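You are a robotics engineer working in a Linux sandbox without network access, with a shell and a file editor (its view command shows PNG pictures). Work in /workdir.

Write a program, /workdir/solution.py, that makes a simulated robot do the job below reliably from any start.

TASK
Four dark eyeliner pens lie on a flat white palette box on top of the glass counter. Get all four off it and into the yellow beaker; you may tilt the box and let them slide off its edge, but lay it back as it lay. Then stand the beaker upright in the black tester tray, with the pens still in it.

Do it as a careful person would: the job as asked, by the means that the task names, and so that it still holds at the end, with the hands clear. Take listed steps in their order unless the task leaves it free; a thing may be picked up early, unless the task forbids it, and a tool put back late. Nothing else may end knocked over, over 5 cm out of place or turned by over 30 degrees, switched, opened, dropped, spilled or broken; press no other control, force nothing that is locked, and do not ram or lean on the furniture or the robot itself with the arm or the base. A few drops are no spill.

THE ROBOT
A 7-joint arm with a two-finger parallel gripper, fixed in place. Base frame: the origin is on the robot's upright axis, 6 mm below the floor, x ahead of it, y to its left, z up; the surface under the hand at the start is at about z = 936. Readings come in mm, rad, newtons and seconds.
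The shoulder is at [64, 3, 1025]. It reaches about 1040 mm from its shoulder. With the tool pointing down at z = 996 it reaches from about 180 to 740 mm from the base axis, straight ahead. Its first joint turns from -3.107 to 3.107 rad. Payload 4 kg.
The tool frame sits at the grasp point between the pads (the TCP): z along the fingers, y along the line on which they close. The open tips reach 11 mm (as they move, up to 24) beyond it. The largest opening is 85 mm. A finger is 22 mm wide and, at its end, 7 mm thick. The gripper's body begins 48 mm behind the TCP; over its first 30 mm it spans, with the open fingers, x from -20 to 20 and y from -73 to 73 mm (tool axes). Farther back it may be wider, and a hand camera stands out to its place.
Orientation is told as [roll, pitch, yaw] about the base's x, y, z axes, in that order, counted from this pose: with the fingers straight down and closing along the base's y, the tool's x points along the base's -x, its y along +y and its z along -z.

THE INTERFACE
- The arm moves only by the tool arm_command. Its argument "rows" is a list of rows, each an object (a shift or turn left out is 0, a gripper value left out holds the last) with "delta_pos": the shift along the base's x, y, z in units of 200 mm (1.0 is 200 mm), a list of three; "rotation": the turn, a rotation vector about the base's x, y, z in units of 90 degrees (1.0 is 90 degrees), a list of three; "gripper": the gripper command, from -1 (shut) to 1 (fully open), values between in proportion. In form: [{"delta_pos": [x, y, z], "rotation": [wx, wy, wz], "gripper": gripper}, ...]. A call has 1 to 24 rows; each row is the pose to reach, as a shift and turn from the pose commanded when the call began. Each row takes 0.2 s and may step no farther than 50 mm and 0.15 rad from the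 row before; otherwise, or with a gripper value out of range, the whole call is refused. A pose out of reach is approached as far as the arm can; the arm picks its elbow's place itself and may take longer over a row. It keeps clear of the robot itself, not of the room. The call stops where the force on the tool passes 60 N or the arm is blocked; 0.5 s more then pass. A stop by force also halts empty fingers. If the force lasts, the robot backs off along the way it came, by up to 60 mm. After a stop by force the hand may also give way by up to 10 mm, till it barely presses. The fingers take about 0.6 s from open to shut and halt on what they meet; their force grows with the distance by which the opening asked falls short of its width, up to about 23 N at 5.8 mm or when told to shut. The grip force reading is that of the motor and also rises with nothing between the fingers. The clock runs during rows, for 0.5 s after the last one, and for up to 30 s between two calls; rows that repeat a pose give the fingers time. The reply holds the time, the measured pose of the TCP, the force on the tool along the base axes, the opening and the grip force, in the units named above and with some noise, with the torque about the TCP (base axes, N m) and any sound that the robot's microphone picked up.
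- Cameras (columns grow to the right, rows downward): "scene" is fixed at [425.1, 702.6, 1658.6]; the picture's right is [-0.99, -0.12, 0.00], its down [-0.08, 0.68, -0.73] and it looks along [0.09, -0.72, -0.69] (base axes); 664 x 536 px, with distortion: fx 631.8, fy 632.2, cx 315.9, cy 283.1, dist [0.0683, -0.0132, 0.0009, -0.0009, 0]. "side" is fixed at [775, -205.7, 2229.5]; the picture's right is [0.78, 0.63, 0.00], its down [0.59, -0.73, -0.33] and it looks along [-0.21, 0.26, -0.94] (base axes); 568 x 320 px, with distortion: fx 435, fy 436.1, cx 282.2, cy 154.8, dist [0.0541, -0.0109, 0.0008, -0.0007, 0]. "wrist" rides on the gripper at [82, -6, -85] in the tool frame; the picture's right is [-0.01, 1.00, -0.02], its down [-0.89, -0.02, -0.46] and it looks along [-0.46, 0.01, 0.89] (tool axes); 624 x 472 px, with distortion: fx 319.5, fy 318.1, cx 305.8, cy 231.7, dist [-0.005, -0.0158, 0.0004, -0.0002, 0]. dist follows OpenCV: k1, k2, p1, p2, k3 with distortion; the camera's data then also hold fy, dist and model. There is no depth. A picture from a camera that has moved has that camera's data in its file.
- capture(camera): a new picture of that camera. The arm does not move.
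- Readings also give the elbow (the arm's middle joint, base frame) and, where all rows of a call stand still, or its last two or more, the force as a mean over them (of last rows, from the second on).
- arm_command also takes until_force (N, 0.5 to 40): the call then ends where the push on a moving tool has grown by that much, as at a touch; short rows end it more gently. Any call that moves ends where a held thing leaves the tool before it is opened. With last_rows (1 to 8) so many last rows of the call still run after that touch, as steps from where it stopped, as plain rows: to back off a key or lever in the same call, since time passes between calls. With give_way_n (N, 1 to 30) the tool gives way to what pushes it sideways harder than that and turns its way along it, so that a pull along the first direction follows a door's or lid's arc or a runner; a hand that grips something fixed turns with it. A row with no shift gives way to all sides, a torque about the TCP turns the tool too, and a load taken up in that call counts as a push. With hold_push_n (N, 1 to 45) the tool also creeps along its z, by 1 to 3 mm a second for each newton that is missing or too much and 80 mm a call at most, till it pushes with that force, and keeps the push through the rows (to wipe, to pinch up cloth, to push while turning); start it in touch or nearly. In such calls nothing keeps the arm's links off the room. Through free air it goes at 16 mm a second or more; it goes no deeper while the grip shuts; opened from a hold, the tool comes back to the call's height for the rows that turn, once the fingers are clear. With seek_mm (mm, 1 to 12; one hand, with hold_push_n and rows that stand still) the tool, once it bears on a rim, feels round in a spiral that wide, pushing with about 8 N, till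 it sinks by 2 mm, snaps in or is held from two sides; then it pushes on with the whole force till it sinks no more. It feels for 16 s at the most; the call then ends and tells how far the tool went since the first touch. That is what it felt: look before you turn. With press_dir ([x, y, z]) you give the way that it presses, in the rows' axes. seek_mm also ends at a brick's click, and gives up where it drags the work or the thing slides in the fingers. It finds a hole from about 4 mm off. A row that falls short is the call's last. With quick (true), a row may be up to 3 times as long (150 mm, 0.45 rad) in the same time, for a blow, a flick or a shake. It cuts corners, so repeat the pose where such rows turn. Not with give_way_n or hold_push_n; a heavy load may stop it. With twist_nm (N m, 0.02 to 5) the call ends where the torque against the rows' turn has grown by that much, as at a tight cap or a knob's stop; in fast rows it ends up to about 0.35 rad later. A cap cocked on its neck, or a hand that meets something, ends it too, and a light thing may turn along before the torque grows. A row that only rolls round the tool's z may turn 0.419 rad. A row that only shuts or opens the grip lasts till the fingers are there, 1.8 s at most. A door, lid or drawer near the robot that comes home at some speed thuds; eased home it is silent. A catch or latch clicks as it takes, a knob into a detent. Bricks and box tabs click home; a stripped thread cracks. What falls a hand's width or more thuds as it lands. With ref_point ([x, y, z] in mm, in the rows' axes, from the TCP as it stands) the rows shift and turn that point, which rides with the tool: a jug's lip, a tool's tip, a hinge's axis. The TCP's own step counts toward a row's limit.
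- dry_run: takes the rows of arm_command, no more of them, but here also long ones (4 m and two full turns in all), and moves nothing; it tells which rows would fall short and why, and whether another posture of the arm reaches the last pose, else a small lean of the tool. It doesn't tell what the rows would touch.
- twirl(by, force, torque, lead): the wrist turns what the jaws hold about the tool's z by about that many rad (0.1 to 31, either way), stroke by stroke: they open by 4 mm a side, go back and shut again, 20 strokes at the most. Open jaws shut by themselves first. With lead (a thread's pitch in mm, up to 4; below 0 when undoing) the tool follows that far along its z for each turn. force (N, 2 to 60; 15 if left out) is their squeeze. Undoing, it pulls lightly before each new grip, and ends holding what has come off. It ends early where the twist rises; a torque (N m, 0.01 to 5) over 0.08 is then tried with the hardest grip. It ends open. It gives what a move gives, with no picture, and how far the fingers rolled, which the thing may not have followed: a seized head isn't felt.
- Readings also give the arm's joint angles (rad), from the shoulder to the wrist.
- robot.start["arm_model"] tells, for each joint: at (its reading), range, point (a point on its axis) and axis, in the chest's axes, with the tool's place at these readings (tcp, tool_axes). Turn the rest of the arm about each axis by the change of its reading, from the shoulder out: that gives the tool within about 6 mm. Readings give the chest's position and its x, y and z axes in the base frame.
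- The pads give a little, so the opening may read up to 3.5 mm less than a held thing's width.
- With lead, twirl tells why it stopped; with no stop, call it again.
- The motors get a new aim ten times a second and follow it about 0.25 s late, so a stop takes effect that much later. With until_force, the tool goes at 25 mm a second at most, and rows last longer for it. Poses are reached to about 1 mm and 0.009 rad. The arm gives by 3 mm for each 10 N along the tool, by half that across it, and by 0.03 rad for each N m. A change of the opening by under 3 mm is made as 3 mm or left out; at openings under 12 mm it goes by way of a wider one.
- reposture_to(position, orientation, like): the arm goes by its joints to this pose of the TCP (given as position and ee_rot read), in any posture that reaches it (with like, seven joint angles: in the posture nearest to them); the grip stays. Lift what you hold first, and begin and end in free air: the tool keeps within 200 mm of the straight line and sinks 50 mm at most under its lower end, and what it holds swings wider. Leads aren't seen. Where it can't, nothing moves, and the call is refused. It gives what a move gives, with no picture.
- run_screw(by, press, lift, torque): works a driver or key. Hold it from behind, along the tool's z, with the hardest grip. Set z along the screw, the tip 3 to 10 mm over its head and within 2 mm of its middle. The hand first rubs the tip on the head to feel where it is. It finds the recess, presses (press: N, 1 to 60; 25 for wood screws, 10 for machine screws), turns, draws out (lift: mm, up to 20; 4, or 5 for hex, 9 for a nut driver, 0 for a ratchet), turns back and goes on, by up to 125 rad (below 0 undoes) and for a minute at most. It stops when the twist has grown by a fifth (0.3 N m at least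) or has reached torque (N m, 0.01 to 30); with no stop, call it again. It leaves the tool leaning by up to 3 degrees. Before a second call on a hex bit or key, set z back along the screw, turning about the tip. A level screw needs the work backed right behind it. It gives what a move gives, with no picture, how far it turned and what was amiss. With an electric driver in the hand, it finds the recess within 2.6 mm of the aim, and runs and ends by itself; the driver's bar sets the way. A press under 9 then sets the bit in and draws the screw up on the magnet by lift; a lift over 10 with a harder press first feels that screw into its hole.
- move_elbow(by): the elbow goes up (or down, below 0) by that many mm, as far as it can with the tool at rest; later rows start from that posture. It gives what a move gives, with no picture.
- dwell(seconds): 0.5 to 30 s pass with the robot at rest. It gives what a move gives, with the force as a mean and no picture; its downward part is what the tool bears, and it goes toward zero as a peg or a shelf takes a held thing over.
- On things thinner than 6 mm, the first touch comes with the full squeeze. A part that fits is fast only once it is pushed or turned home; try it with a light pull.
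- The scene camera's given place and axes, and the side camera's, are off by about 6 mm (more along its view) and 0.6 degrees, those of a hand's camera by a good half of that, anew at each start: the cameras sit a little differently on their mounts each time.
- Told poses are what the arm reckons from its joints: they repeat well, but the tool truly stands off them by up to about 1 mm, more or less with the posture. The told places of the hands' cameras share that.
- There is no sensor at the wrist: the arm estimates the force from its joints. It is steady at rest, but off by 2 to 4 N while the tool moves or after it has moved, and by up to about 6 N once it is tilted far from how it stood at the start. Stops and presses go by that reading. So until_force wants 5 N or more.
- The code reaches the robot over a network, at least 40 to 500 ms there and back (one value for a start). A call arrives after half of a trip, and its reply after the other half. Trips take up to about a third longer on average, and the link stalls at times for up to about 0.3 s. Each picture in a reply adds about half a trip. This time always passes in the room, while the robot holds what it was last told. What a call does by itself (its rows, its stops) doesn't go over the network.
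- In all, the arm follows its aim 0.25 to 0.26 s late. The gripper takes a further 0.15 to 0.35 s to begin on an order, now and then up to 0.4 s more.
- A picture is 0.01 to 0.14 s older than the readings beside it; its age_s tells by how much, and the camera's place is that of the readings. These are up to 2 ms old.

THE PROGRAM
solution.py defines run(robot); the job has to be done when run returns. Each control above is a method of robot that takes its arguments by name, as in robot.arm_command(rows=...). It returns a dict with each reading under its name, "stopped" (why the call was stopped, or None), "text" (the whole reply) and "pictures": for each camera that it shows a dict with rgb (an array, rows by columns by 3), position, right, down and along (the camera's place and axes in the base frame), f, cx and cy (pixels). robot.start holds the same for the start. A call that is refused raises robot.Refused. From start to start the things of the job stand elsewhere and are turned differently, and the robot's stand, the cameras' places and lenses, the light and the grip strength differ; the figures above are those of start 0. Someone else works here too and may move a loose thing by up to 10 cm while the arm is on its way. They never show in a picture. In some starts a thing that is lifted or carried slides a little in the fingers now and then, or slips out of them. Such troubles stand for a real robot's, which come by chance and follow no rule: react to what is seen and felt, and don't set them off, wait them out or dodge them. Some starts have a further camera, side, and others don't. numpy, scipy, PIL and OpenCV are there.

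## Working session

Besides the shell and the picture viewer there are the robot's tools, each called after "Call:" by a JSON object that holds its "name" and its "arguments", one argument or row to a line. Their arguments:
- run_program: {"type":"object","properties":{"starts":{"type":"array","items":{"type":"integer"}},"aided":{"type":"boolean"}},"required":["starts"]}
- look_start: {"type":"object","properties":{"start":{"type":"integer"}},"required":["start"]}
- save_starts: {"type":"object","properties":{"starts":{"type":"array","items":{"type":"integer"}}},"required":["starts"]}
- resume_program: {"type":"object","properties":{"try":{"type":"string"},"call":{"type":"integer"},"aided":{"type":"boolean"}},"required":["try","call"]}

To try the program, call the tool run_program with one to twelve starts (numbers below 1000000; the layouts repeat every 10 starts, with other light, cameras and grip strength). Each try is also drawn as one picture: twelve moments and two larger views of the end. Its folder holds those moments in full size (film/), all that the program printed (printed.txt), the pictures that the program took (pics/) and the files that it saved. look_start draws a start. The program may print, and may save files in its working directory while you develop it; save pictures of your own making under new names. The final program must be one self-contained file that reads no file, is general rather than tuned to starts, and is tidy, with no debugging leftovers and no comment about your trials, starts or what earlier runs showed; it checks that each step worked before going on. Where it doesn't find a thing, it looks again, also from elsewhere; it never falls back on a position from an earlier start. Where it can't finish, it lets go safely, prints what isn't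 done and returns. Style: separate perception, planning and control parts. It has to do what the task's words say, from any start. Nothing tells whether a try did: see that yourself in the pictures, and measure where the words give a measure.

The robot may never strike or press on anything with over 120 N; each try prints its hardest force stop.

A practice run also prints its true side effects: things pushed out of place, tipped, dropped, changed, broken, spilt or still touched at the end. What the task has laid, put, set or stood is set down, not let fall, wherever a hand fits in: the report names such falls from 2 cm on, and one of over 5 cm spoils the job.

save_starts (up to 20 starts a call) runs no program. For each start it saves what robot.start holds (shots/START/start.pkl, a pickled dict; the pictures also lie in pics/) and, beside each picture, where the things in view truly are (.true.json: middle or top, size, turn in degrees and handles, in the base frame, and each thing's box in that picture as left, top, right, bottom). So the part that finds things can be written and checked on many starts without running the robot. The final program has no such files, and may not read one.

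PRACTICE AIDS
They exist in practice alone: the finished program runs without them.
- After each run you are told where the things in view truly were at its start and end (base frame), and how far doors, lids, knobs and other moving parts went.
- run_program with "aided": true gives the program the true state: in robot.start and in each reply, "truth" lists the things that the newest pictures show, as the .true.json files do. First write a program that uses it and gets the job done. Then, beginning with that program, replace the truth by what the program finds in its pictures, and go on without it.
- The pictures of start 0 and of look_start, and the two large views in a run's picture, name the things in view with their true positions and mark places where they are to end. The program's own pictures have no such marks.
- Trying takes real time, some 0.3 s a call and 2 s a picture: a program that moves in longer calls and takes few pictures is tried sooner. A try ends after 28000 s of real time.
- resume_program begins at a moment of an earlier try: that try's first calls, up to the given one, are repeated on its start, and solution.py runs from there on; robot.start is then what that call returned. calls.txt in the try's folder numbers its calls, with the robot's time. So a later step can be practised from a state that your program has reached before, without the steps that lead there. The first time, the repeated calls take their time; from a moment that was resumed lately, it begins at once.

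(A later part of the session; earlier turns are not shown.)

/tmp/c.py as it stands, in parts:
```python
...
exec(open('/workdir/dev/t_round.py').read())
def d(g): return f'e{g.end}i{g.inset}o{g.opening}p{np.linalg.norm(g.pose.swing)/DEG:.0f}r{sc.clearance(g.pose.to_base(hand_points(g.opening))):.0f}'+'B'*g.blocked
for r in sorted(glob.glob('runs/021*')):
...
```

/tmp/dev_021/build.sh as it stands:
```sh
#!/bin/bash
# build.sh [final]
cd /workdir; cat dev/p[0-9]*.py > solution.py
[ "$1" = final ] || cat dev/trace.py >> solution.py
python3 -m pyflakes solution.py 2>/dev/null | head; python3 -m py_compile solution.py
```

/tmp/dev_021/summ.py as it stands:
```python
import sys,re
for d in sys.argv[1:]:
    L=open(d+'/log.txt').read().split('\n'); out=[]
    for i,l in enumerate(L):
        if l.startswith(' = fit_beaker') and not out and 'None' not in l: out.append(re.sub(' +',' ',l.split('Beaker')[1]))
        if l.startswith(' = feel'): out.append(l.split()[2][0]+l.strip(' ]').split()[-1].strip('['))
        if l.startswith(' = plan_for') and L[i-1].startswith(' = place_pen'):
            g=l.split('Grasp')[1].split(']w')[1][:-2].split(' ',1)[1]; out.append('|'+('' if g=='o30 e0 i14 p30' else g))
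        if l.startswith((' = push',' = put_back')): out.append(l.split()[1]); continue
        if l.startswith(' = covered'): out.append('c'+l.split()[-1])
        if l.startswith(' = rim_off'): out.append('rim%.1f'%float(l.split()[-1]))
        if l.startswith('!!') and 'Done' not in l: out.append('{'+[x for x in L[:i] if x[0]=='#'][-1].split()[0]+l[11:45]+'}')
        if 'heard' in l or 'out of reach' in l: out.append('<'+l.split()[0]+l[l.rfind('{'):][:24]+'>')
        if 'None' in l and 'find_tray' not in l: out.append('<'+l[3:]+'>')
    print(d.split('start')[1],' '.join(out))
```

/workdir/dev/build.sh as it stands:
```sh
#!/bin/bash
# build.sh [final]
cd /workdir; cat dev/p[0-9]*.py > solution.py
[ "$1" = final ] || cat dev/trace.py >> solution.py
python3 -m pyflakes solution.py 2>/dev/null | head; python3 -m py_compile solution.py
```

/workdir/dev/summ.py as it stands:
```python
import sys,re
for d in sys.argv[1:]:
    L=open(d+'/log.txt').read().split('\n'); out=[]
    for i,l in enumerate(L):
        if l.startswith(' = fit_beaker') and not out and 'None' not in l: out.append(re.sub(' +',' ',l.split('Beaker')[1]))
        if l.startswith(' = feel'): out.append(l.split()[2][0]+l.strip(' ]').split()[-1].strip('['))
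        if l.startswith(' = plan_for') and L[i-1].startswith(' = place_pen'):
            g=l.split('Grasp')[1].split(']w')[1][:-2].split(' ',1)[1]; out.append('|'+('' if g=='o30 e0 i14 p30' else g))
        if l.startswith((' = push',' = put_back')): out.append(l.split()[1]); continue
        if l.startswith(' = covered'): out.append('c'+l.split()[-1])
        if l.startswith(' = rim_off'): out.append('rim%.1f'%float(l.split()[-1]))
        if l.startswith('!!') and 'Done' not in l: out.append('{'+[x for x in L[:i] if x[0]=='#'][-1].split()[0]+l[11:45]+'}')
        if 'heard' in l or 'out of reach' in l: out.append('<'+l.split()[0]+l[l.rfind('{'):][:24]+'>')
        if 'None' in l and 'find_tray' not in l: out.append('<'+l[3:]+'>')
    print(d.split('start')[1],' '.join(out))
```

```bash
cd /workdir && cat dev/p7_job.py
```

```text
# ======================================================================================
# The job: keeping track of the scene
# ======================================================================================

class Observer:
    """Moves the hand camera about and keeps the scene up to date."""
    TRAVEL_HEIGHT = 160.0

    def __init__(self, arm, planner, first_views):
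        self.arm, self.planner, self.first_views = arm, planner, first_views
        self.fixed_cameras = [camera for camera in first_views if camera != "wrist"]
        self.scene = Scene()

    @property
    def safe_z(self):
        return self.scene.surface_z + self.TRAVEL_HEIGHT

    def look_from(self, pose):
        self.arm.travel(pose, self.safe_z, FULL_OPENING)
        return self.arm.look()

    def look_at(self, place, height, **how):
        return self.look_from(self.planner.lookout(at_height(place, self.scene.surface_z), height, **how))

    def sweep(self, centre, height):
        """Views of the counter at a place and then round it."""
        ahead, aside = level(heading_of(centre) + np.array([0, np.pi / 2]))
        for forth, left in ((0, 0), (1, 0), (1, -1), (0, -1), (0, 1), (1, 1), (2, 0.5), (2, -0.5), (-1, 0)):
            place = centre + 160 * (forth * ahead + left * aside)
            if 330 < np.hypot(*place[:2]) < 930:
                yield self.look_at(place, height)

    def spot_beaker(self, model):
        """The beaker's rough place, from the fixed cameras or else by looking round."""
        beaker = guess_beaker([self.arm.look(camera) for camera in self.fixed_cameras], model)
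        if beaker is None:
            ahead = at_height([560, 160], model.foot[2])
            self.arm.rise(self.safe_z + 80)
            self.arm.take_posture(self.planner.lookout(ahead, 400))
            guesses = (guess_beaker([view], model) for view in self.sweep(ahead, 400))
            beaker = next((guess for guess in guesses if guess is not None), None)
        if beaker is None:
            raise Setback("no upright beaker is to be seen")
        return beaker

    def survey(self):
        """Look from several sides, true up the hand camera, and measure the things."""
        arm, scene = self.arm, self.scene
        rough = self.spot_beaker(Beaker(scene.surface_z * UP))
        inward = -level(heading_of(rough.foot))
        arm.take_posture(self.planner.lookout(rough.foot + 170 * inward, 400))
        views = [arm.look()]
        views += [self.look_at(rough.foot + 90 * inward, 340, turn=turn * DEG, slant=24 * DEG)
                  for turn in (-50, 50)]
        views.append(self.look_from(self.planner.over_beaker(rough)))
        arm.mounting_error = estimate_mounting_error(views + [self.first_views["wrist"]])
        for view in views:
            view.correct(arm.mounting_error)
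        scene.beaker = fit_beaker(views, guess_beaker(views, rough) or rough, with_size=True)
        if scene.beaker is None:
            raise Setback("the beaker could not be measured")
        scene.surface_z = scene.beaker.foot[2]
        scene.clutter = find_clutter(views + list(self.first_views.values()), scene.beaker)
        scene.tray = self.tray_in(views)
        self.note_pens(views[0])
        scene.pen_place = np.mean([pen.centre for pen in scene.pens] or [rough.foot + 250 * inward], axis=0)
        scene.box = find_box(views[0], scene.pens, scene.surface_z + Box.HEIGHT)

    def look_into_beaker(self):
        """Place the beaker from straight above and see where pens stand in it."""
        arm, scene = self.arm, self.scene
        for _ in range(3):
            known = scene.beaker
            pose = self.planner.over_beaker(known)
            arm.travel(pose, self.safe_z, FULL_OPENING)
            arm.take_posture(pose)
            view = arm.look()
            found = find_beaker(view, known)
            scene.beaker = found or self.spot_beaker(known)
            if found is not None and flat_distance(found.foot, known.foot) < 15:
                scene.covered = covered_spots(view, found)
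                return
        raise Setback("the beaker could not be placed from above")

    def follow_beaker(self, view):
        """Check the beaker's place in a view; tells whether it still stands where it stood."""
        found = find_beaker(view, self.scene.beaker)
        if found is None:
            raise Setback("the beaker is no longer in view")
        if flat_distance(found.foot, self.scene.beaker.foot) < 9:
            return True
        self.scene.beaker = found
        return False

    def tray_in(self, views):
        trays = (find_tray(view, self.scene.surface_z + Tray.DEPTH) for view in views)
        return next((tray for tray in trays if tray is not None), None)

    def place_tray(self):
        """Place the tray from straight above."""
        scene = self.scene
        for _ in range(3):
            place = scene.tray.rim if scene.tray else scene.pen_place
            scene.tray = self.tray_in(self.sweep(place, 330))
            if scene.tray is None:
                break
            if flat_distance(scene.tray.rim, place) < 50:
                return
        raise Setback("the tray is not to be seen")

    def tray_by_fixed_cameras(self):
        """The tray as each fixed camera sees it; a held beaker hides it from the hand camera."""
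        rim = self.scene.tray.rim
        seen = {camera: find_tray(self.arm.look(camera), rim[2]) for camera in self.fixed_cameras}
        return {camera: tray for camera, tray in seen.items() if tray and flat_distance(tray.rim, rim) < 130}

    def pens_in(self, view):
        """The pens seen outside the beaker, but for those that have proved false or beyond help."""
        scene = self.scene
        pens = find_pens(view.hide(scene.beaker.outline()), scene.surface_z + 18, scene.tray)
        return [pen for pen in pens if np.hypot(*pen.centre[:2]) < 900
                and scene.failures_at(pen) < (6 if pen.score > CLEAR_PEN_SCORE else 2)]

    def note_pens(self, view):
        """Bring the list of pens up to date with a view; gives also the doubtful ones in it."""
        scene = self.scene
        seen = self.pens_in(view)
        sure = [pen for pen in seen if pen.score > CLEAR_PEN_SCORE or nearest_pen(scene.pens, pen)]
        scene.pens = sure + [pen for pen in scene.pens_other_than(*sure) if not shows_whole(view, pen)]
        return seen

    def search_for_pens(self, missing):
        """Look over the counter: briefly when no pen is missing, else till one turns up."""
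        doubtful = []
        for view in itertools.islice(self.sweep(self.scene.pen_place, 310), None if missing > 0 else 2):
            doubtful += self.note_pens(view)
            if self.scene.pens:
                return
        self.scene.pens = distinct(doubtful)[:1] if missing > 0 else []

    def place_pen(self, pen, grasp):
        """Place a roughly known pen exactly, by two close views."""
        scene = self.scene
        from_aside = self.look_from(self.planner.beside_pen(pen, grasp))
        self.note_pens(from_aside)
        pen = nearest_pen(scene.pens, pen) or pen
        from_above = self.look_from(self.planner.over_pen(scene, pen, grasp))
        located = [locate_pen(from_above, from_aside, seen, scene.surface_z, scene.tray)
                   for seen in find_pens(from_above, pen.centre[2], scene.tray, near=pen.centre)]
        located = distinct([seen for seen in located if seen is not None])
        scene.pens = located + scene.pens_other_than(pen, *located)
        exact = nearest_pen(located, pen)
        if exact is None:
            raise Setback("a closer look showed no pen where one was expected")
        return exact


# ======================================================================================
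# The job: the steps
# ======================================================================================

@dataclass(frozen=True)
class Load:
    """A thing in the hand: how wide it may be, and how to put it back where it was taken."""
    name: str
    widths: tuple
    origin: Pose
    safe_z: float
    opening: float


class Job:
    """Carries out the task step by step, looking again before and after each step."""
    MOST_STEPS = 26
    MOST_SETBACKS_IN_A_ROW = 7

    def __init__(self, robot):
        self.arm = Arm(robot)
        first_views = {camera: self.arm.view_of(camera, picture)
                       for camera, picture in robot.start["pictures"].items()}
        self.planner = Planner(self.arm.kinematics, first_views["wrist"])
        self.observer = Observer(self.arm, self.planner, first_views)
        self.scene = self.observer.scene
        self.load = None
        self.stowed = 0
        self.cover_before_slip = None
        self.counter_searched = False
        self.pen_given_up = False
        self.beaker_placed = False

    def carry_out(self):
        setbacks = 0
        for _ in range(self.MOST_STEPS):
            try:
                self.take_next_step()
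                setbacks = 0
            except Setback as setback:
                print(f"Setback: {setback}.")
                setbacks += 1
            if self.beaker_placed or setbacks >= self.MOST_SETBACKS_IN_A_ROW:
                break
        self.withdraw()
        self.report()

    def take_next_step(self):
        observer, scene = self.observer, self.scene
        if self.load is not None:
            self.put_back()
        if scene.beaker is None:
            observer.survey()
        else:
            self.check_beaker_contents()
        if not scene.pens and not self.counter_searched:
            observer.search_for_pens(PEN_COUNT - self.stowed)
            self.counter_searched = not scene.pens
        if scene.pens:
            self.stow_pen()
            return
        if self.pen_given_up and self.stowed < PEN_COUNT:
            raise Setback("a pen that cannot be taken still lies outside the beaker")
        observer.place_tray()
        self.beaker_placed = scene.beaker_is_in_tray()
        if not self.beaker_placed:
            self.move_beaker()

    def check_beaker_contents(self):
        """Look into the beaker, and correct the count if pens have fallen in or out."""
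        before = len(self.scene.covered)
        self.observer.look_into_beaker()
        now = len(self.scene.covered)
        if self.cover_before_slip is not None and now > self.cover_before_slip + LEAST_COVER_OF_A_PEN:
            self.stowed += 1
        self.cover_before_slip = None
        if self.stowed > 0 and now < max(0.55 * before, self.stowed * LEAST_COVER_OF_A_PEN):
            self.stowed = min(self.stowed - 1, round(now / USUAL_COVER_OF_A_PEN))
            self.counter_searched = False

    def withdraw(self):
        """Set down what may still be held, and take the hand clear."""
        arm = self.arm
        try:
            if self.load is not None:
                if self.holds_load():
                    height = arm.pose.position[2] - self.scene.surface_z
                    arm.feel_toward(arm.pose.shifted(-height * UP), speed=25, force=6)
                self.let_go(self.load.opening)
            arm.rise(self.observer.safe_z)
        except Setback as setback:
            print(f"Not done: the hand is not clear, as {setback}.")

    def report(self):
        if self.stowed < PEN_COUNT:
            print(f"Not done: only {self.stowed} of {PEN_COUNT} pens are known to be in the beaker.")
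        if not self.beaker_placed:
            print("Not done: the beaker was not seen standing in the tray.")
        if self.stowed >= PEN_COUNT and self.beaker_placed:
            print("Done: the pens are in the beaker, and the beaker stands in the tray.")

    # ---- what the hand holds ----

    def holds_load(self):
        return self.load.widths[0] < self.arm.opening < self.load.widths[1]

    def check_load(self):
        if not self.holds_load():
            raise Setback(f"the {self.load.name} is not between the fingers")

    def let_go(self, opening, back_off=60):
        self.arm.grip(max(opening, self.arm.opening + 6))
        self.load = None
        self.arm.move(self.arm.pose.shifted(back_off * (0.4 * UP - self.arm.pose.axes[:, 2])), speed=80)

    def set_down(self, pose):
        self.arm.travel(pose.shifted(60 * UP), self.load.safe_z)
        self.arm.feel_toward(pose.shifted(-3 * UP), speed=20, force=6)
        self.let_go(self.load.opening)

    def put_back(self):
        """After a setback, return what is held to where it was taken, or note that it is lost."""
        if self.holds_load():
            self.set_down(self.load.origin)
            return
        if self.load.name == "pen":
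            self.cover_before_slip = len(self.scene.covered)
        self.counter_searched = False
        self.let_go(self.load.opening)

    # ---- the pens ----

    def stow_pen(self):
        scene = self.scene
        pen, grasp = self.plan_for(scene.pens)
        try:
            pen, grasp = self.plan_for([self.observer.place_pen(pen, grasp)])
            if grasp.blocked:
                self.push_pen_free(pen)
                raise Setback("a hemmed-in pen had to be pushed free first")
            self.pick_pen(pen, grasp)
        except Setback:
            scene.failures.append(grasp.pose.position)
            raise
        self.stowed = min(self.stowed, PEN_COUNT - 1)
        if grasp.is_makeshift:
            self.set_down(grasp.pose.shifted(scene.pen_place - pen.centre - 5 * UP))
        else:
            self.insert_pen(grasp.held(pen), grasp)
            self.stowed += 1
            self.let_go(self.planner.RELEASE_OPENING, back_off=45)

    def plan_for(self, pens):
        """The pen that is easiest to take, with its grasp."""
        choice = self.planner.choose_pen(self.scene, pens)
        if choice is None:
            self.scene.failures += [pen.centre for pen in pens] * 3
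            self.scene.pens = self.scene.pens_other_than(*pens)
            self.pen_given_up = True
            raise Setback("no pen in view can be taken safely")
        return choice

    def touch_down(self, pose, opening):
        """Lower the fingertips to what a pen lies on; tells whether they met it."""
        arm = self.arm
        hover = pose.shifted(45 * UP)
        if np.linalg.norm(arm.pose.way_to(hover)[1]) > 20 * DEG:
            arm.travel(hover, self.observer.safe_z, opening)
        else:
            arm.move(hover, opening=opening)
        touched = arm.feel_toward(pose.shifted(-13 * UP), speed=18, force=5)
        if arm.pose.position[2] > pose.position[2] + 14:
            raise Setback("the hand met something on its way down to a pen")
        return touched

    def push_pen_free(self, pen):
        """Slide a pen lengthwise along what it lies against, till one of its ends stands free."""
        arm = self.arm
        start, stroke = self.planner.pen_push(self.scene, pen)
        if not self.touch_down(start, 0):
            raise Setback("the fingers found no footing behind a hemmed-in pen")
        arm.move(arm.pose.shifted(2.5 * UP))
        arm.feel_toward(arm.pose.shifted(stroke), speed=25, force=7)
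        arm.move(arm.pose.shifted(30 * UP - 0.1 * stroke), speed=80)
        self.scene.pens = []

    def pick_pen(self, pen, grasp):
        arm, scene = self.arm, self.scene
        touched = self.touch_down(grasp.pose, grasp.opening)
        arm.move(arm.pose.shifted(1 * UP) if touched else grasp.pose.shifted(-3 * UP))
        self.load = Load("pen", (9, 16), arm.pose, self.observer.safe_z + 70, grasp.opening)
        arm.grip(0)
        scene.pens = scene.pens_other_than(pen)
        self.check_load()
        arm.rise(scene.surface_z + 82, speed=80)

    def insert_pen(self, held, grasp):
        """Turn the held pen upright, see how it sits in the fingers, and lower it into the beaker."""
        arm, scene = self.arm, self.scene
        for _ in range(4):
            self.check_load()
            before, heading = self.planner.insertion_approach(
                scene, grasp.grip, held.ends[1 - grasp.end], arm.pose.winding)
            if way_is_clear(scene, arm.pose, before, held):
                arm.move(before)
            else:
                arm.travel(before, self.observer.safe_z)
            self.check_load()
            view = arm.look()
            held = find_held_pen(view, held, grasp.grip)
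            tip = held.ends[1 - grasp.end]
            if self.observer.follow_beaker(view) and self.lower_pen(heading, grasp.grip, tip):
                return
        raise Setback("the pen found no way into the beaker")

    def lower_pen(self, heading, grip, tip):
        """Lower the upright pen beside those in the beaker; tells whether it got to the bottom."""
        arm, beaker = self.arm, self.scene.beaker
        for way in itertools.islice(self.planner.insertions(self.scene, heading, grip, tip), 4):
            arm.move(way.above, speed=120)
            arm.feel_toward(way.release, speed=50, force=6)
            self.check_load()
            found = find_beaker(arm.look(), beaker)
            in_place = found is not None and flat_distance(found.foot, beaker.foot) < 14
            if in_place and arm.pose.position[2] < way.release.position[2] + 22:
                return True
            arm.move(way.above, speed=80)
            if not in_place:
                break
        return False

    # ---- the beaker ----

    def move_beaker(self):
        """Carry the beaker high enough to clear the tray's wall even if it slides, and set it down."""
        arm, scene = self.arm, self.scene
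        tray_before = self.observer.tray_by_fixed_cameras()
        grasp, place = self.planner.beaker_transfer(scene)
        carry_z = place.position[2] - Tray.FLOOR + Tray.DEPTH + 45
        self.grasp_beaker(grasp, carry_z)
        arm.rise(carry_z, speed=70)
        self.check_held_beaker(scene.beaker.shifted(arm.pose.position - grasp.position))
        arm.move(place.raised_to(carry_z), speed=120)
        if has_moved(tray_before, self.observer.tray_by_fixed_cameras()):
            raise Setback("the tray has been moved")
        if not arm.feel_toward(place.shifted(-12 * UP), speed=20, force=6):
            raise Setback("the beaker met no floor in the tray")
        self.check_held_beaker(scene.beaker_at_goal(), tolerance=15)
        arm.move(arm.pose.shifted(1 * UP))
        scene.beaker = scene.beaker_at_goal()
        self.let_go(FULL_OPENING, back_off=70)

    def grasp_beaker(self, grasp, carry_z):
        arm = self.arm
        before = grasp.shifted(-90 * grasp.axes[:, 2])
        arm.travel(before, self.observer.safe_z, FULL_OPENING)
        if not self.observer.follow_beaker(arm.look()):
            raise Setback("the beaker has been moved")
        arm.feel_toward(grasp, speed=40, force=7)
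        if (np.linalg.norm(arm.pose.position - grasp.position) > 6
                or rim_offset(arm.look(), self.scene.beaker) > 9):
            arm.move(before, speed=70)
            raise Setback("the fingers did not get round the beaker")
        self.load = Load("beaker", (55, 82), arm.pose, carry_z, FULL_OPENING)
        arm.grip(0)
        self.check_load()

    def check_held_beaker(self, expected, tolerance=10):
        self.check_load()
        if rim_offset(self.arm.look(), expected) > tolerance:
            raise Setback("the held beaker is not where it should be")


def run(robot):
    Job(robot).carry_out()
```

```bash
cd /workdir && sed -i "s/'B'\*g.blocked/'B'*int(g.blocked)/" /tmp/c.py && dev/build.sh && time timeout 550 python3 /tmp/c.py
```

```text
133 e0i14o30p30r141 e0i14o30p30r64 e0i14o30p30r103 e0i14o30p30r30 | push-88 e0i14o36p45r18 | push88 e0i75o30p30r10 | push-48 e0i14o30p30r126 0.9
134 e0i14o30p30r128 e0i14o30p30r92 e0i14o30p30r127 e0i14o30p30r59 | push-88 e0i14o30p30r23 | push88 e0i45o30p30r7 | push-48 e0i14o30p30r144 0.9
135 e0i14o30p30r131 e0i14o30p30r99 e0i14o30p30r71 e0i14o30p30r30 | push-88 e0i14o30p15r7 | push88 e0i75o30p30r11 | push-48 e0i14o30p30r109 1.0
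136 e0i14o30p30r107 e0i14o30p30r55 e0i14o30p30r76 e0i14o30p30r22 | push-88 e0i14o30p15r1 | push88 push48 push88 | push-48 e0i14o30p30r79 0.8
137 e0i14o30p30r121 e0i14o30p30r86 e0i14o30p30r51 e0i14o30p30r19 | push-88 e0i14o36p30r7 | push48 e0i98o30p30r11 | push-48 e0i14o30p30r103 1.0
138 e0i14o30p30r153 e0i14o30p30r86 e0i14o30p30r120 e0i14o30p30r57 | push-88 e0i14o30p30r11 | push88 e0i75o30p30r15 | push-48 e0i14o30p30r135 0.9
139 e0i14o30p30r126 e0i14o30p30r74 e0i14o30p30r47 e0i14o30p30r100 | push-88 e1i98o30p15r7 | push88 e0i45o30p15r6 | push-48 e0i14o30p30r95 0.9
140 e0i14o30p30r95 e0i14o30p30r28 e0i14o30p30r61 e0i14o30p30r2 | push-68 e0i14o30p45r7 | push88 e0i75o30p30r10 | push-48 e0i14o30p30r90 0.9
141 e0i14o30p30r106 e0i14o30p30r73 e0i14o30p30r152 e0i14o30p30r137 | push-88 e0i14o30p30r33 | push-88 e0i14o30p45r5 | push-48 e0i14o30p30r83 0.9
142 e0i14o30p30r114 e0i14o30p30r41 e0i14o30p30r78 e0i14o30p30r5 | push-88 e0i14o36p30r10 | push88 e0i45o30p30r10 | push-48 e0i14o30p30r103 0.7
real	1m10.675s
user	1m12.178s
sys	0m0.501s
```

```bash
cd /workdir && cat dev/p0_geometry.py dev/p6_control.py; cat dev/scen.sh; ls dev
```

```text
"""Put the four eyeliner pens into the yellow beaker, then stand the beaker in the black tray.

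The pens are picked off the palette box one by one, so the box itself is never moved. Each is
taken obliquely near one end, turned upright and lowered to the beaker's bottom.

Parts: geometry, perception, planning, control, and the job that ties them together.
Lengths are in mm, angles in rad, and places in the base frame unless said otherwise.
"""
import itertools
from dataclasses import dataclass, field, replace
from functools import cached_property, lru_cache

import cv2
import numpy as np
from scipy.optimize import least_squares
from scipy.spatial import cKDTree
from scipy.spatial.transform import Rotation

PEN_COUNT = 4
ROUGH_SURFACE_Z = 936.0


# ======================================================================================
# Geometry
# ======================================================================================

UP = np.array([0.0, 0.0, 1.0])
DEG = np.pi / 180
FULL_OPENING = 85.0
FINGER_HALF_WIDTH = 11.0
FINGER_THICKNESS = 7.5
PAD_LENGTH = 38.0


def unit(vectors):
    return vectors / np.maximum(np.linalg.norm(vectors, axis=-1, keepdims=True), 1e-9)


def level(heading):
    """The horizontal unit vector(s) of a heading."""
    heading = np.asarray(heading, float)
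    return np.stack([np.cos(heading), np.sin(heading), np.zeros_like(heading)], axis=-1)


def heading_of(vector):
    return float(np.arctan2(vector[1], vector[0]))


def wrapped(angle):
    return (angle + np.pi) % (2 * np.pi) - np.pi


def at_height(point, z):
    return np.array([point[0], point[1], z], float)


def flat_distance(a, b):
    return np.linalg.norm(np.asarray(a)[..., :2] - np.asarray(b)[..., :2], axis=-1)


def segment_distance(points, a, b):
    share = np.clip((points - a) @ (b - a) / ((b - a) @ (b - a)), 0, 1)
    return np.linalg.norm(points - a - share[..., None] * (b - a), axis=-1)


def lattice(*axes):
    return np.array(list(itertools.product(*axes)), float)


def fingertip_reach(opening):
    """How far the tips stand beyond the TCP; they swing forward as the jaws close."""
    return float(np.interp(opening, [0, 30, 45, 60, 75, 85], [24, 23.5, 22, 19.5, 15, 11]))


@dataclass(frozen=True)
class Pose:
    """The tool's place; the columns of `axes` are its x, y and z."""
    position: np.ndarray
    axes: np.ndarray

    @classmethod
    def placing(cls, tool_point, place, axes):
        """The pose with these axes that brings a point of the tool to a place."""
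        return cls(place - axes @ tool_point, axes)

    def to_base(self, points):
        return np.asarray(points) @ self.axes.T + self.position

    def to_tool(self, points):
        return (np.asarray(points) - self.position) @ self.axes

    def shifted(self, shift):
        return Pose(self.position + shift, self.axes)

    def raised_to(self, z):
        return self.shifted(UP * max(0.0, z - self.position[2]))

    def way_to(self, other):
        """Shift and rotation vector that lead to another pose."""
        turn = Rotation.from_matrix(other.axes @ self.axes.T).as_rotvec()
        return other.position - self.position, turn

    @property
    def swing(self):
        """The rotation vector by which the fingers lean from straight down."""
        fingers = self.axes[:, 2]
        return unit(np.cross(-UP, fingers)) * np.arccos(np.clip(-fingers[2], -1, 1))

    @property
    def winding(self):
        """How far the wrist is wound from where the camera stands out away from the robot."""
        upright_x = Rotation.from_rotvec(-self.swing).as_matrix() @ self.axes[:, 0]
        return wrapped(heading_of(upright_x) - heading_of(self.position))

    def toward(self, other, share):
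        """A pose on the straight way to another; the wrist never winds through its dead angle."""
        position, swing, winding = (
            (1 - share) * mine + share * theirs for mine, theirs in
            ((self.position, other.position), (self.swing, other.swing), (self.winding, other.winding)))
        return Pose(position, Rotation.from_rotvec(swing).as_matrix()
                    @ tool_axes(heading_of(position) + winding, 0))


def tool_axes(heading, pitch):
    """Fingers down with the camera toward `heading`, then pitched that way."""
    ahead = level(heading)
    z = np.sin(pitch) * ahead - np.cos(pitch) * UP
    x = np.cos(pitch) * ahead + np.sin(pitch) * UP
    return np.column_stack([x, np.cross(z, x), z])


@dataclass(frozen=True)
class Beaker:
    """An upright, slightly conical cup; `radius` is that of its rim."""
    foot: np.ndarray
    height: float = 94.0
    radius: float = 38.5
    score: float = 0.0
    TAPER = 0.86

    @property
    def rim_z(self):
        return self.foot[2] + self.height

    @property
    def top_z(self):
        """The height to which pens that stand in it may reach."""
        return self.foot[2] + 1.08 * Pen.USUAL_LENGTH

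    def shifted(self, shift):
        return replace(self, foot=self.foot + shift)

    def outline(self):
        ring = self.radius * level(np.linspace(0, 2 * np.pi, 48, endpoint=False))
        return self.foot + np.vstack([ring * self.TAPER, ring + UP * self.height])

    def distance(self, points):
        """Distance of points from the beaker and the pens that may stand in it."""
        aside = flat_distance(points, self.foot) - self.radius
        return np.maximum(aside, points[..., 2] - self.top_z)

    def wall_distance(self, points):
        aside = np.abs(flat_distance(points, self.foot) - self.radius + 1.5) - 1.5
        return np.hypot(np.maximum(aside, 0), np.maximum(points[..., 2] - self.rim_z, 0))


@dataclass(frozen=True)
class Pen:
    """A dark rod from the cap's end to the other, with a bright ring where the cap ends."""
    ends: np.ndarray
    score: float = 0.0
    USUAL_LENGTH = 113.0
    SLENDERNESS = 0.056
    RING_AT = 0.412

    @property
    def centre(self):
        return self.ends.mean(axis=0)

    @property
    def length(self):
        return float(np.linalg.norm(self.ends[1] - self.ends[0]))

    @property
    def radius(self):
        return self.SLENDERNESS * self.length

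    @property
    def direction(self):
        return unit(self.ends[1] - self.ends[0])

    def distance(self, points):
        inset = self.direction * self.radius / 2
        return segment_distance(points, self.ends[0] + inset, self.ends[1] - inset) - self.radius

    def is_same(self, other):
        """Whether two sightings are of one pen; their heights may be guesses."""
        return (abs(self.direction @ other.direction) > 0.95
                and self.distance(at_height(other.centre, self.centre[2])) < 3)


@dataclass(frozen=True)
class Rectangle:
    """The level top of a box or a tray, placed by the middle of its rim."""
    rim: np.ndarray
    heading: float
    half_sizes: np.ndarray
    score: float = 0.0

    def outside(self, points):
        """How far points lie outside the rim, seen from above; negative within."""
        local = (points - self.rim) @ level([self.heading, self.heading + np.pi / 2]).T
        return (np.abs(local) - self.half_sizes).max(axis=-1)


class Box(Rectangle):
    """The flat white box; the pens lie along its length."""
    USUAL_HALF_SIZES = np.array([96.0, 76.0])
    HEIGHT = 16.0


class Tray(Rectangle):
    """The shallow black tray."""
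    USUAL_HALF_SIZE = 71.0
    DEPTH = 28.0
    FLOOR = 4.0
    WALL = 7.0

    def wall_distance(self, points):
        aside = np.abs(self.outside(points) + self.WALL / 2) - self.WALL / 2
        return np.maximum(aside, points[..., 2] - self.rim[2])


@dataclass
class Scene:
    """What is known of the things on the counter."""
    surface_z: float = ROUGH_SURFACE_Z
    beaker: Beaker = None
    box: Box = None
    tray: Tray = None
    clutter: cKDTree = None                         # points within other tall things
    pens: list = field(default_factory=list)        # the pens outside the beaker
    pen_place: np.ndarray = None                    # where the pens lay at first
    failures: list = field(default_factory=list)    # places where going for a pen came to nothing
    covered: np.ndarray = field(default_factory=lambda: np.zeros((0, 3)))   # see covered_spots

    def beaker_at_goal(self):
        return replace(self.beaker, foot=at_height(self.tray.rim, self.surface_z + Tray.FLOOR))

    def beaker_is_in_tray(self):
        return bool(self.tray.outside(self.beaker.foot) < -Beaker.TAPER * self.beaker.radius - Tray.WALL)

    def failures_at(self, pen):
        return sum(pen.distance(at_height(place, pen.centre[2])) < 8 for place in self.failures)

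    def pens_other_than(self, *pens):
        return [known for known in self.pens if not any(known.is_same(pen) for pen in pens)]

    def gap_beside(self, pen, points):
        """The least distance of points from what may hem a pen in: other pens, the box and the tray."""
        gaps = [other.distance(points) for other in self.pens_other_than(pen)]
        for thing in filter(None, (self.box, self.tray)):
            if thing.outside(pen.centre) > 0:
                gaps.append(thing.outside(points) - 1.5)
            elif thing is self.tray:
                gaps.append(-thing.outside(points) - Tray.WALL)
        return np.min(gaps, initial=np.inf)

    def clearance(self, points):
        """The least distance of points from the beaker, the tray's walls and other tall things."""
        return min(self.beaker.distance(points).min(), self.clutter_clearance(points),
                   self.tray.wall_distance(points).min() if self.tray else np.inf)

    def clutter_clearance(self, points):
        return self.clutter.query(points)[0].min() - 10


# ======================================================================================
# Control
# ======================================================================================

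class Arm:
    """Moves the hand, works the gripper and takes pictures."""
    ROW_TIME = 0.2
    ROW_TURN = 0.125
    ROWS_PER_CALL = 20
    POSTURE_SLACK = np.array([0.35, 0.35, 0.35, 0.35, 1.0, 1.0, 1.0])
    AXES_AT_ZERO = np.diag([-1.0, 1.0, -1.0])

    def __init__(self, robot):
        self.robot = robot
        self.kinematics = Kinematics(robot.start)
        self.mounting_error = np.zeros(6)
        self.asked_opening = FULL_OPENING
        self._note(robot.start)

    def _call(self, control, **arguments):
        try:
            return control(**arguments)
        except self.robot.Refused as refusal:
            raise Setback(f"the robot refused a call ({refusal})") from refusal

    def _note(self, reply):
        axes = Rotation.from_euler("xyz", reply["ee_rot"]).as_matrix() @ self.AXES_AT_ZERO
        self.pose = Pose(np.array(reply["position"], float), axes)
        self.joints = np.array(reply["joint angles"], float)
        self.opening = reply["gripper_width"]
        self.stopped = reply["stopped"]

    def view_of(self, camera, picture):
        if camera == "wrist":
            return View(picture, self.pose, self.opening).correct(self.mounting_error)
        return View(picture)

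    def look(self, camera="wrist"):
        return self.view_of(camera, self._call(self.robot.capture, camera=camera)["pictures"][camera])

    def _run(self, poses, **options):
        gripper = float(np.clip(2 * self.asked_opening / FULL_OPENING - 1, -1, 1))
        ways = [self.pose.way_to(pose) for pose in poses]
        rows = [{"delta_pos": (shift / 200).tolist(), "rotation": (turn / (np.pi / 2)).tolist(),
                 "gripper": gripper} for shift, turn in ways]
        self._note(self._call(self.robot.arm_command, rows=rows, **options))

    def _path(self, target, speed):
        """One pose for each row, easing in and out."""
        def at(shares):
            return [self.kinematics.drawn_in(self.pose.toward(target, share)) for share in shares]

        probes = at(np.linspace(0, 1, 13))
        steps = np.linalg.norm([a.way_to(b) for a, b in zip(probes, probes[1:])], axis=2)
        count = int(np.ceil(len(steps) * (steps / [speed * self.ROW_TIME, self.ROW_TURN]).max()))
        paces = np.r_[0.5, np.ones(max(count - 1, 0)), 0.5]
        return at(np.cumsum(paces) / paces.sum())

    def is_at(self, target):
        shift, turn = self.pose.way_to(self.kinematics.drawn_in(target))
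        return np.linalg.norm(shift) < 4 and np.linalg.norm(turn) < 0.04

    def feel_toward(self, target, speed, force):
        """Move till the hand touches something; tells whether it did."""
        self._follow(self._path(target, speed), until_force=force)
        return self.stopped is not None

    def _follow(self, path, **options):
        for first in range(0, len(path), self.ROWS_PER_CALL):
            part = path[first:first + self.ROWS_PER_CALL]
            self._run(part, **options)
            if self.stopped or not self.is_at(part[-1]):
                return

    def move(self, target, speed=200, opening=None):
        """Move through free air."""
        if opening is not None:
            self.asked_opening = opening
        for _ in range(3):
            self._follow(self._path(target, speed))
            if self.stopped:
                raise Setback(f"the arm {self.stopped.split(';')[0]}")
            if self.is_at(target):
                return
        raise Setback("the arm fell short of its aim")

    def rise(self, z, speed=200):
        if self.pose.position[2] < z - 10:
            self.move(self.pose.raised_to(z), speed)

    def travel(self, target, safe_z, opening=None):
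        """Go up to a safe height, across, and down."""
        self.rise(safe_z)
        self.move(target.raised_to(safe_z), opening=opening)
        if not self.is_at(target):
            self.move(target)

    def take_posture(self, target):
        """Go to a pose by the joints, to end with the elbow up and the wrist unwound."""
        joints = self.kinematics.posture_for(target)
        if self.is_at(target) and np.all(np.abs(joints - self.joints) < self.POSTURE_SLACK):
            return
        angles = Rotation.from_matrix(target.axes @ self.AXES_AT_ZERO).as_euler("xyz")
        self._note(self._call(self.robot.reposture_to, position=target.position.tolist(),
                              orientation=angles.tolist(), like=joints.tolist()))

    def grip(self, opening):
        self.asked_opening = opening
        self._run([self.pose] * 3)


#!/bin/bash
# scen.sh STOWED tag...
cd /workdir; dev/build.sh; n=$1; shift; echo "STOWED=$n; SCEN='$*'.split()" >> solution.py; cat dev/scen.py >> solution.py
aided1.py
aided2.py
aided3.py
base.py
box.pkl
build.sh
cal.pkl
data.py
ed.py
kin.py
mont.py
p0_geometry.py
p1_view.py
p2_beaker.py
p3_pens.py
p4_tray.py
p5_planning.py
p6_control.py
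p7_job.py
peek.py
scen.py
scen.sh
summ.py
survey.pkl
t_adj.py
t_around.py
t_beaker.py
t_bk2.py
t_box.py
t_held.py
t_ik.py
t_pens.py
t_pens2.py
t_pens3.py
t_plan.py
t_rim.py
t_round.py
t_sweep.py
t_sweep2.py
t_top.py
t_tray.py
trace.py
```

```bash
cd /workdir && dev/scen.sh 0 cross boxside lean trayside && tail -5 solution.py
```

```text
            p = Pose.placing(grasp.held(pen).centre, c, tool_axes(h, np.linalg.norm(grasp.pose.swing)))
            _move(a, p.raised_to(z + 85)); a.feel_toward(p, 25, 5); _grip(a, 19); a.rise(self.observer.safe_z); _grip(a, 0); sc.pens = []
            raise Setback('scenario ' + tag)
def MODE(): return int(JOB.scene.beaker.foot[0] > 705)
Job.pick_pen = _p2
```

Call:
{"name": "run_program", "arguments": {
  "starts": [40,49],
  "aided": true
}}

```text
start 40: the program ran to its end; ended at 549 s after 287 calls; force stops 0; side effects: none; picture: runs/023_start40/film.png
truly, at the start (base frame, mm): eyeliner middle [424.0, 133.0, 959.0], turned -141.0 degrees; staff beaker middle [713.0, 256.0, 983.0], turned -30.0 degrees; eyeliner middle [451.0, 154.0, 959.0], turned -141.0 degrees; eyeliner middle [477.0, 175.0, 958.0], turned -141.0 degrees; eyeliner middle [503.0, 196.0, 958.0], turned -141.0 degrees; tester tray top [609.0, 19.0, 940.0], turned -128.0 degrees; eyeshadow palette box middle [464.0, 164.0, 945.0], turned -141.0 degrees; price gun trigger middle [522.0, 349.0, 955.0], turned to -0.0 degrees (shut 0.0, open 16.0); price gun middle [518.0, 391.0, 994.0], turned -84.0 degrees; eyeshadow palette box middle [563.0, 88.0, 907.0], turned -141.0 degrees
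truly, at the end (base frame, mm): eyeliner middle [626.0, 17.0, 1000.0], turned 126.0 degrees; staff beaker middle [609.0, 19.0, 986.0], turned -48.0 degrees; eyeliner middle [611.0, 10.0, 996.0], turned 86.0 degrees; eyeliner middle [624.0, 33.0, 1000.0], turned 88.0 degrees; eyeliner middle [611.0, 40.0, 1000.0], turned 5.0 degrees; tester tray top [609.0, 19.0, 940.0], turned -128.0 degrees; black tester tray middle [609.0, 19.0, 950.0], turned -128.0 degrees; eyeshadow palette box middle [563.0, 88.0, 907.0], turned -141.0 degrees; emery board middle [718.0, -50.0, 938.0], turned -135.0 degrees; eyeshadow palette box middle [462.0, 166.0, 945.0], turned -142.0 degrees; emery board middle [725.0, -84.0, 940.0], turned -114.0 degrees; emery board middle [748.0, -62.0, 938.0], turned -138.0 degrees; emery board middle [744.0, -93.0, 940.0], turned -116.0 degrees; emery board middle [757.0, -79.0, 942.0], turned -141.0 degrees; emery board middle [758.0, -93.0, 938.0], turned -134.0 degrees; emery board middle [760.0, -107.0, 944.0], turned -111.0 degrees
truly, parts that move: price gun trigger turns from 0 (shut) to 16 (open) degrees: -0 at the start, -0 to -0 on the way, -0 at the end; brush drawer slides from 0 (shut) to 304 (open) mm: 0 at the start, 0 to 0 on the way, 0 at the end
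Setback: scenario boxside.
Setback: scenario trayside.
Setback: a hemmed-in pen had to be pushed free first.
Setback: a hemmed-in pen had to be pushed free first.
Setback: a hemmed-in pen had to be pushed free first.
Setback: a hemmed-in pen had to be pushed free first.
Setback: a hemmed-in pen had to be pushed free first.
Setback: a hemmed-in pen had to be pushed free first.
Done: the pens are in the beaker, and the beaker stands in the tray.

start 49: the program ran to its end; ended at 478 s after 254 calls; force stops 0; side effects: none; picture: runs/023_start49/film.png
truly, at the start (base frame, mm): eyeliner middle [463.0, 142.0, 949.0], turned -137.0 degrees; staff beaker middle [815.0, 227.0, 969.0], turned 65.0 degrees; eyeliner middle [491.0, 168.0, 948.0], turned -137.0 degrees; eyeliner middle [519.0, 195.0, 948.0], turned -137.0 degrees; eyeliner middle [547.0, 221.0, 947.0], turned -137.0 degrees; tester tray top [682.0, 67.0, 928.0], turned -104.0 degrees; eyeshadow palette box middle [501.0, 186.0, 933.0], turned -137.0 degrees; eyeshadow palette box middle [597.0, 127.0, 895.0], turned -137.0 degrees; black tester tray middle [682.0, 67.0, 938.0], turned -104.0 degrees
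truly, at the end (base frame, mm): eyeliner middle [688.0, 80.0, 989.0], turned -165.0 degrees; staff beaker middle [682.0, 64.0, 972.0], turned 57.0 degrees; eyeliner middle [688.0, 67.0, 986.0], turned 123.0 degrees; eyeliner middle [679.0, 52.0, 989.0], turned 99.0 degrees; eyeliner middle [666.0, 55.0, 989.0], turned 99.0 degrees; black tester tray middle [682.0, 63.0, 938.0], turned -105.0 degrees; emery board middle [777.0, -6.0, 925.0], turned -123.0 degrees; eyeshadow palette box middle [597.0, 127.0, 895.0], turned -137.0 degrees; emery board middle [773.0, -31.0, 927.0], turned -109.0 degrees; emery board middle [791.0, -22.0, 925.0], turned -126.0 degrees; emery board middle [805.0, -23.0, 929.0], turned -136.0 degrees; emery board middle [794.0, -38.0, 927.0], turned -111.0 degrees; eyeshadow palette box middle [500.0, 185.0, 933.0], turned -137.0 degrees; emery board middle [807.0, -37.0, 925.0], turned -129.0 degrees; emery board middle [811.0, -51.0, 932.0], turned -106.0 degrees; emery board middle [812.0, -50.0, 927.0], turned -114.0 degrees
truly, parts that move: price gun trigger turns from 0 (shut) to 16 (open) degrees: -0 at the start, -0 to -0 on the way, -0 at the end; brush drawer slides from 0 (shut) to 304 (open) mm: 0 at the start, 0 to 0 on the way, 0 at the end
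Setback: scenario boxside.
Setback: the arm stopped in row 6: the held thing left the tool.
Setback: scenario trayside.
Setback: a hemmed-in pen had to be pushed free first.
Setback: a hemmed-in pen had to be pushed free first.
Setback: a hemmed-in pen had to be pushed free first.
Setback: the arm stopped in row 5: the held thing left the tool.
Done: the pens are in the beaker, and the beaker stands in the tray.
```

```bash
cd /workdir && python3 dev/summ.py runs/023* | sed 's/<fit_beaker None> //g' | cut -c1-2500; ls runs/023_start40 | head -30; grep -n -i "push\|setback" runs/023_start40/log.txt | cut -c1-260 | head -50
```

```text
40 [712.2 253.9 937.6]h90.8r39.6 | T12.7 {#20 SCEN boxside} F1.8 {#25 scenario boxside.} put_back c1 | T12.5 F-0.4 c114 | T12.4 F0.6 c183 | T12. {#83 SCEN trayside} F1.2 {#88 scenario trayside.} put_back c173 | T19.3 F-0.4 push_pen_free {#106 a hemmed-in pen had to be pushed } c173 |o30 e0 i14 p15 T18.2 F0.6 push_pen_free {#121 a hemmed-in pen had to be pushed } c180 |o30 e0 i28 p15 T19.5 F-0.3 push_pen_free {#137 a hemmed-in pen had to be pushed } c171 |o30 e0 i45 p30 T19.9 F0.1 push_pen_free {#154 a hemmed-in pen had to be pushed } c180 |o30 e0 i45 p15 T13.1 F0.4 push_pen_free {#170 a hemmed-in pen had to be pushed } c174 |o30 e0 i14 p45 T13.8 F0.1 c256 |o30 e0 i14 p15 T9.7 F0.3 push_pen_free {#208 a hemmed-in pen had to be pushed } c262 |o30 e0 i75 p15 T8. T10.4 c260 | T12.2 F-0.7 c337 F0.3 rim0.7 rim1.0 T12.3 rim0.7 c347
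49 [814.5 225.7 926.4]h88.3r35.5 | T12. {#20 SCEN boxside} F0.4 {#25 scenario boxside.} put_back c0 | T12.3 {#43 the arm stopped in row 6: the hel} put_back c0 | T11.8 F1.3 c71 | T11.3 F0.6 c109 | T13.1 {#99 SCEN trayside} F-0.2 {#104 scenario trayside.} put_back c110 |o30 e0 i14 p15 T12.4 F-0.3 push_pen_free {#122 a hemmed-in pen had to be pushed } c113 | T13.5 F0. push_pen_free {#140 a hemmed-in pen had to be pushed } c112 | T13.9 F-0.3 push_pen_free {#158 a hemmed-in pen had to be pushed } c113 |o19 e0 i14 p15 T10.8 F-0.5 c181 |o24 e0 i14 p30 T10.1 {#196 the arm stopped in row 5: the hel} put_back c182 | T9.3 F-0.7 c209 F0.2 rim0.9 rim0.3 T11.4 rim1.3 c227
c00_spot_beaker.pkl
c01_spot_beaker.pkl
c02_survey.pkl
c03_survey.pkl
c04_survey.pkl
c05_survey.pkl
c06_place_pen.pkl
c07_place_pen.pkl
c08_look_into_beaker.pkl
c09_search_for_pens.pkl
c10_place_pen.pkl
c11_place_pen.pkl
c12_insert_pen.pkl
c13_lower_pen.pkl
c14_look_into_beaker.pkl
c15_place_pen.pkl
c16_place_pen.pkl
c17_insert_pen.pkl
c18_lower_pen.pkl
c19_look_into_beaker.pkl
c20_place_pen.pkl
c21_place_pen.pkl
c22_look_into_beaker.pkl
c23_search_for_pens.pkl
c24_place_pen.pkl
c25_place_pen.pkl
c26_look_into_beaker.pkl
c27_search_for_pens.pkl
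c28_place_pen.pkl
c29_place_pen.pkl
36:!! Setback: SCEN boxside
43:!! Setback: scenario boxside.
170:!! Setback: SCEN trayside
177:!! Setback: scenario trayside.
212: = push_pen_free None
213:!! Setback: a hemmed-in pen had to be pushed free first.
244: = push_pen_free None
245:!! Setback: a hemmed-in pen had to be pushed free first.
277: = push_pen_free None
278:!! Setback: a hemmed-in pen had to be pushed free first.
311: = push_pen_free None
312:!! Setback: a hemmed-in pen had to be pushed free first.
344: = push_pen_free None
345:!! Setback: a hemmed-in pen had to be pushed free first.
427: = push_pen_free None
428:!! Setback: a hemmed-in pen had to be pushed free first.
```

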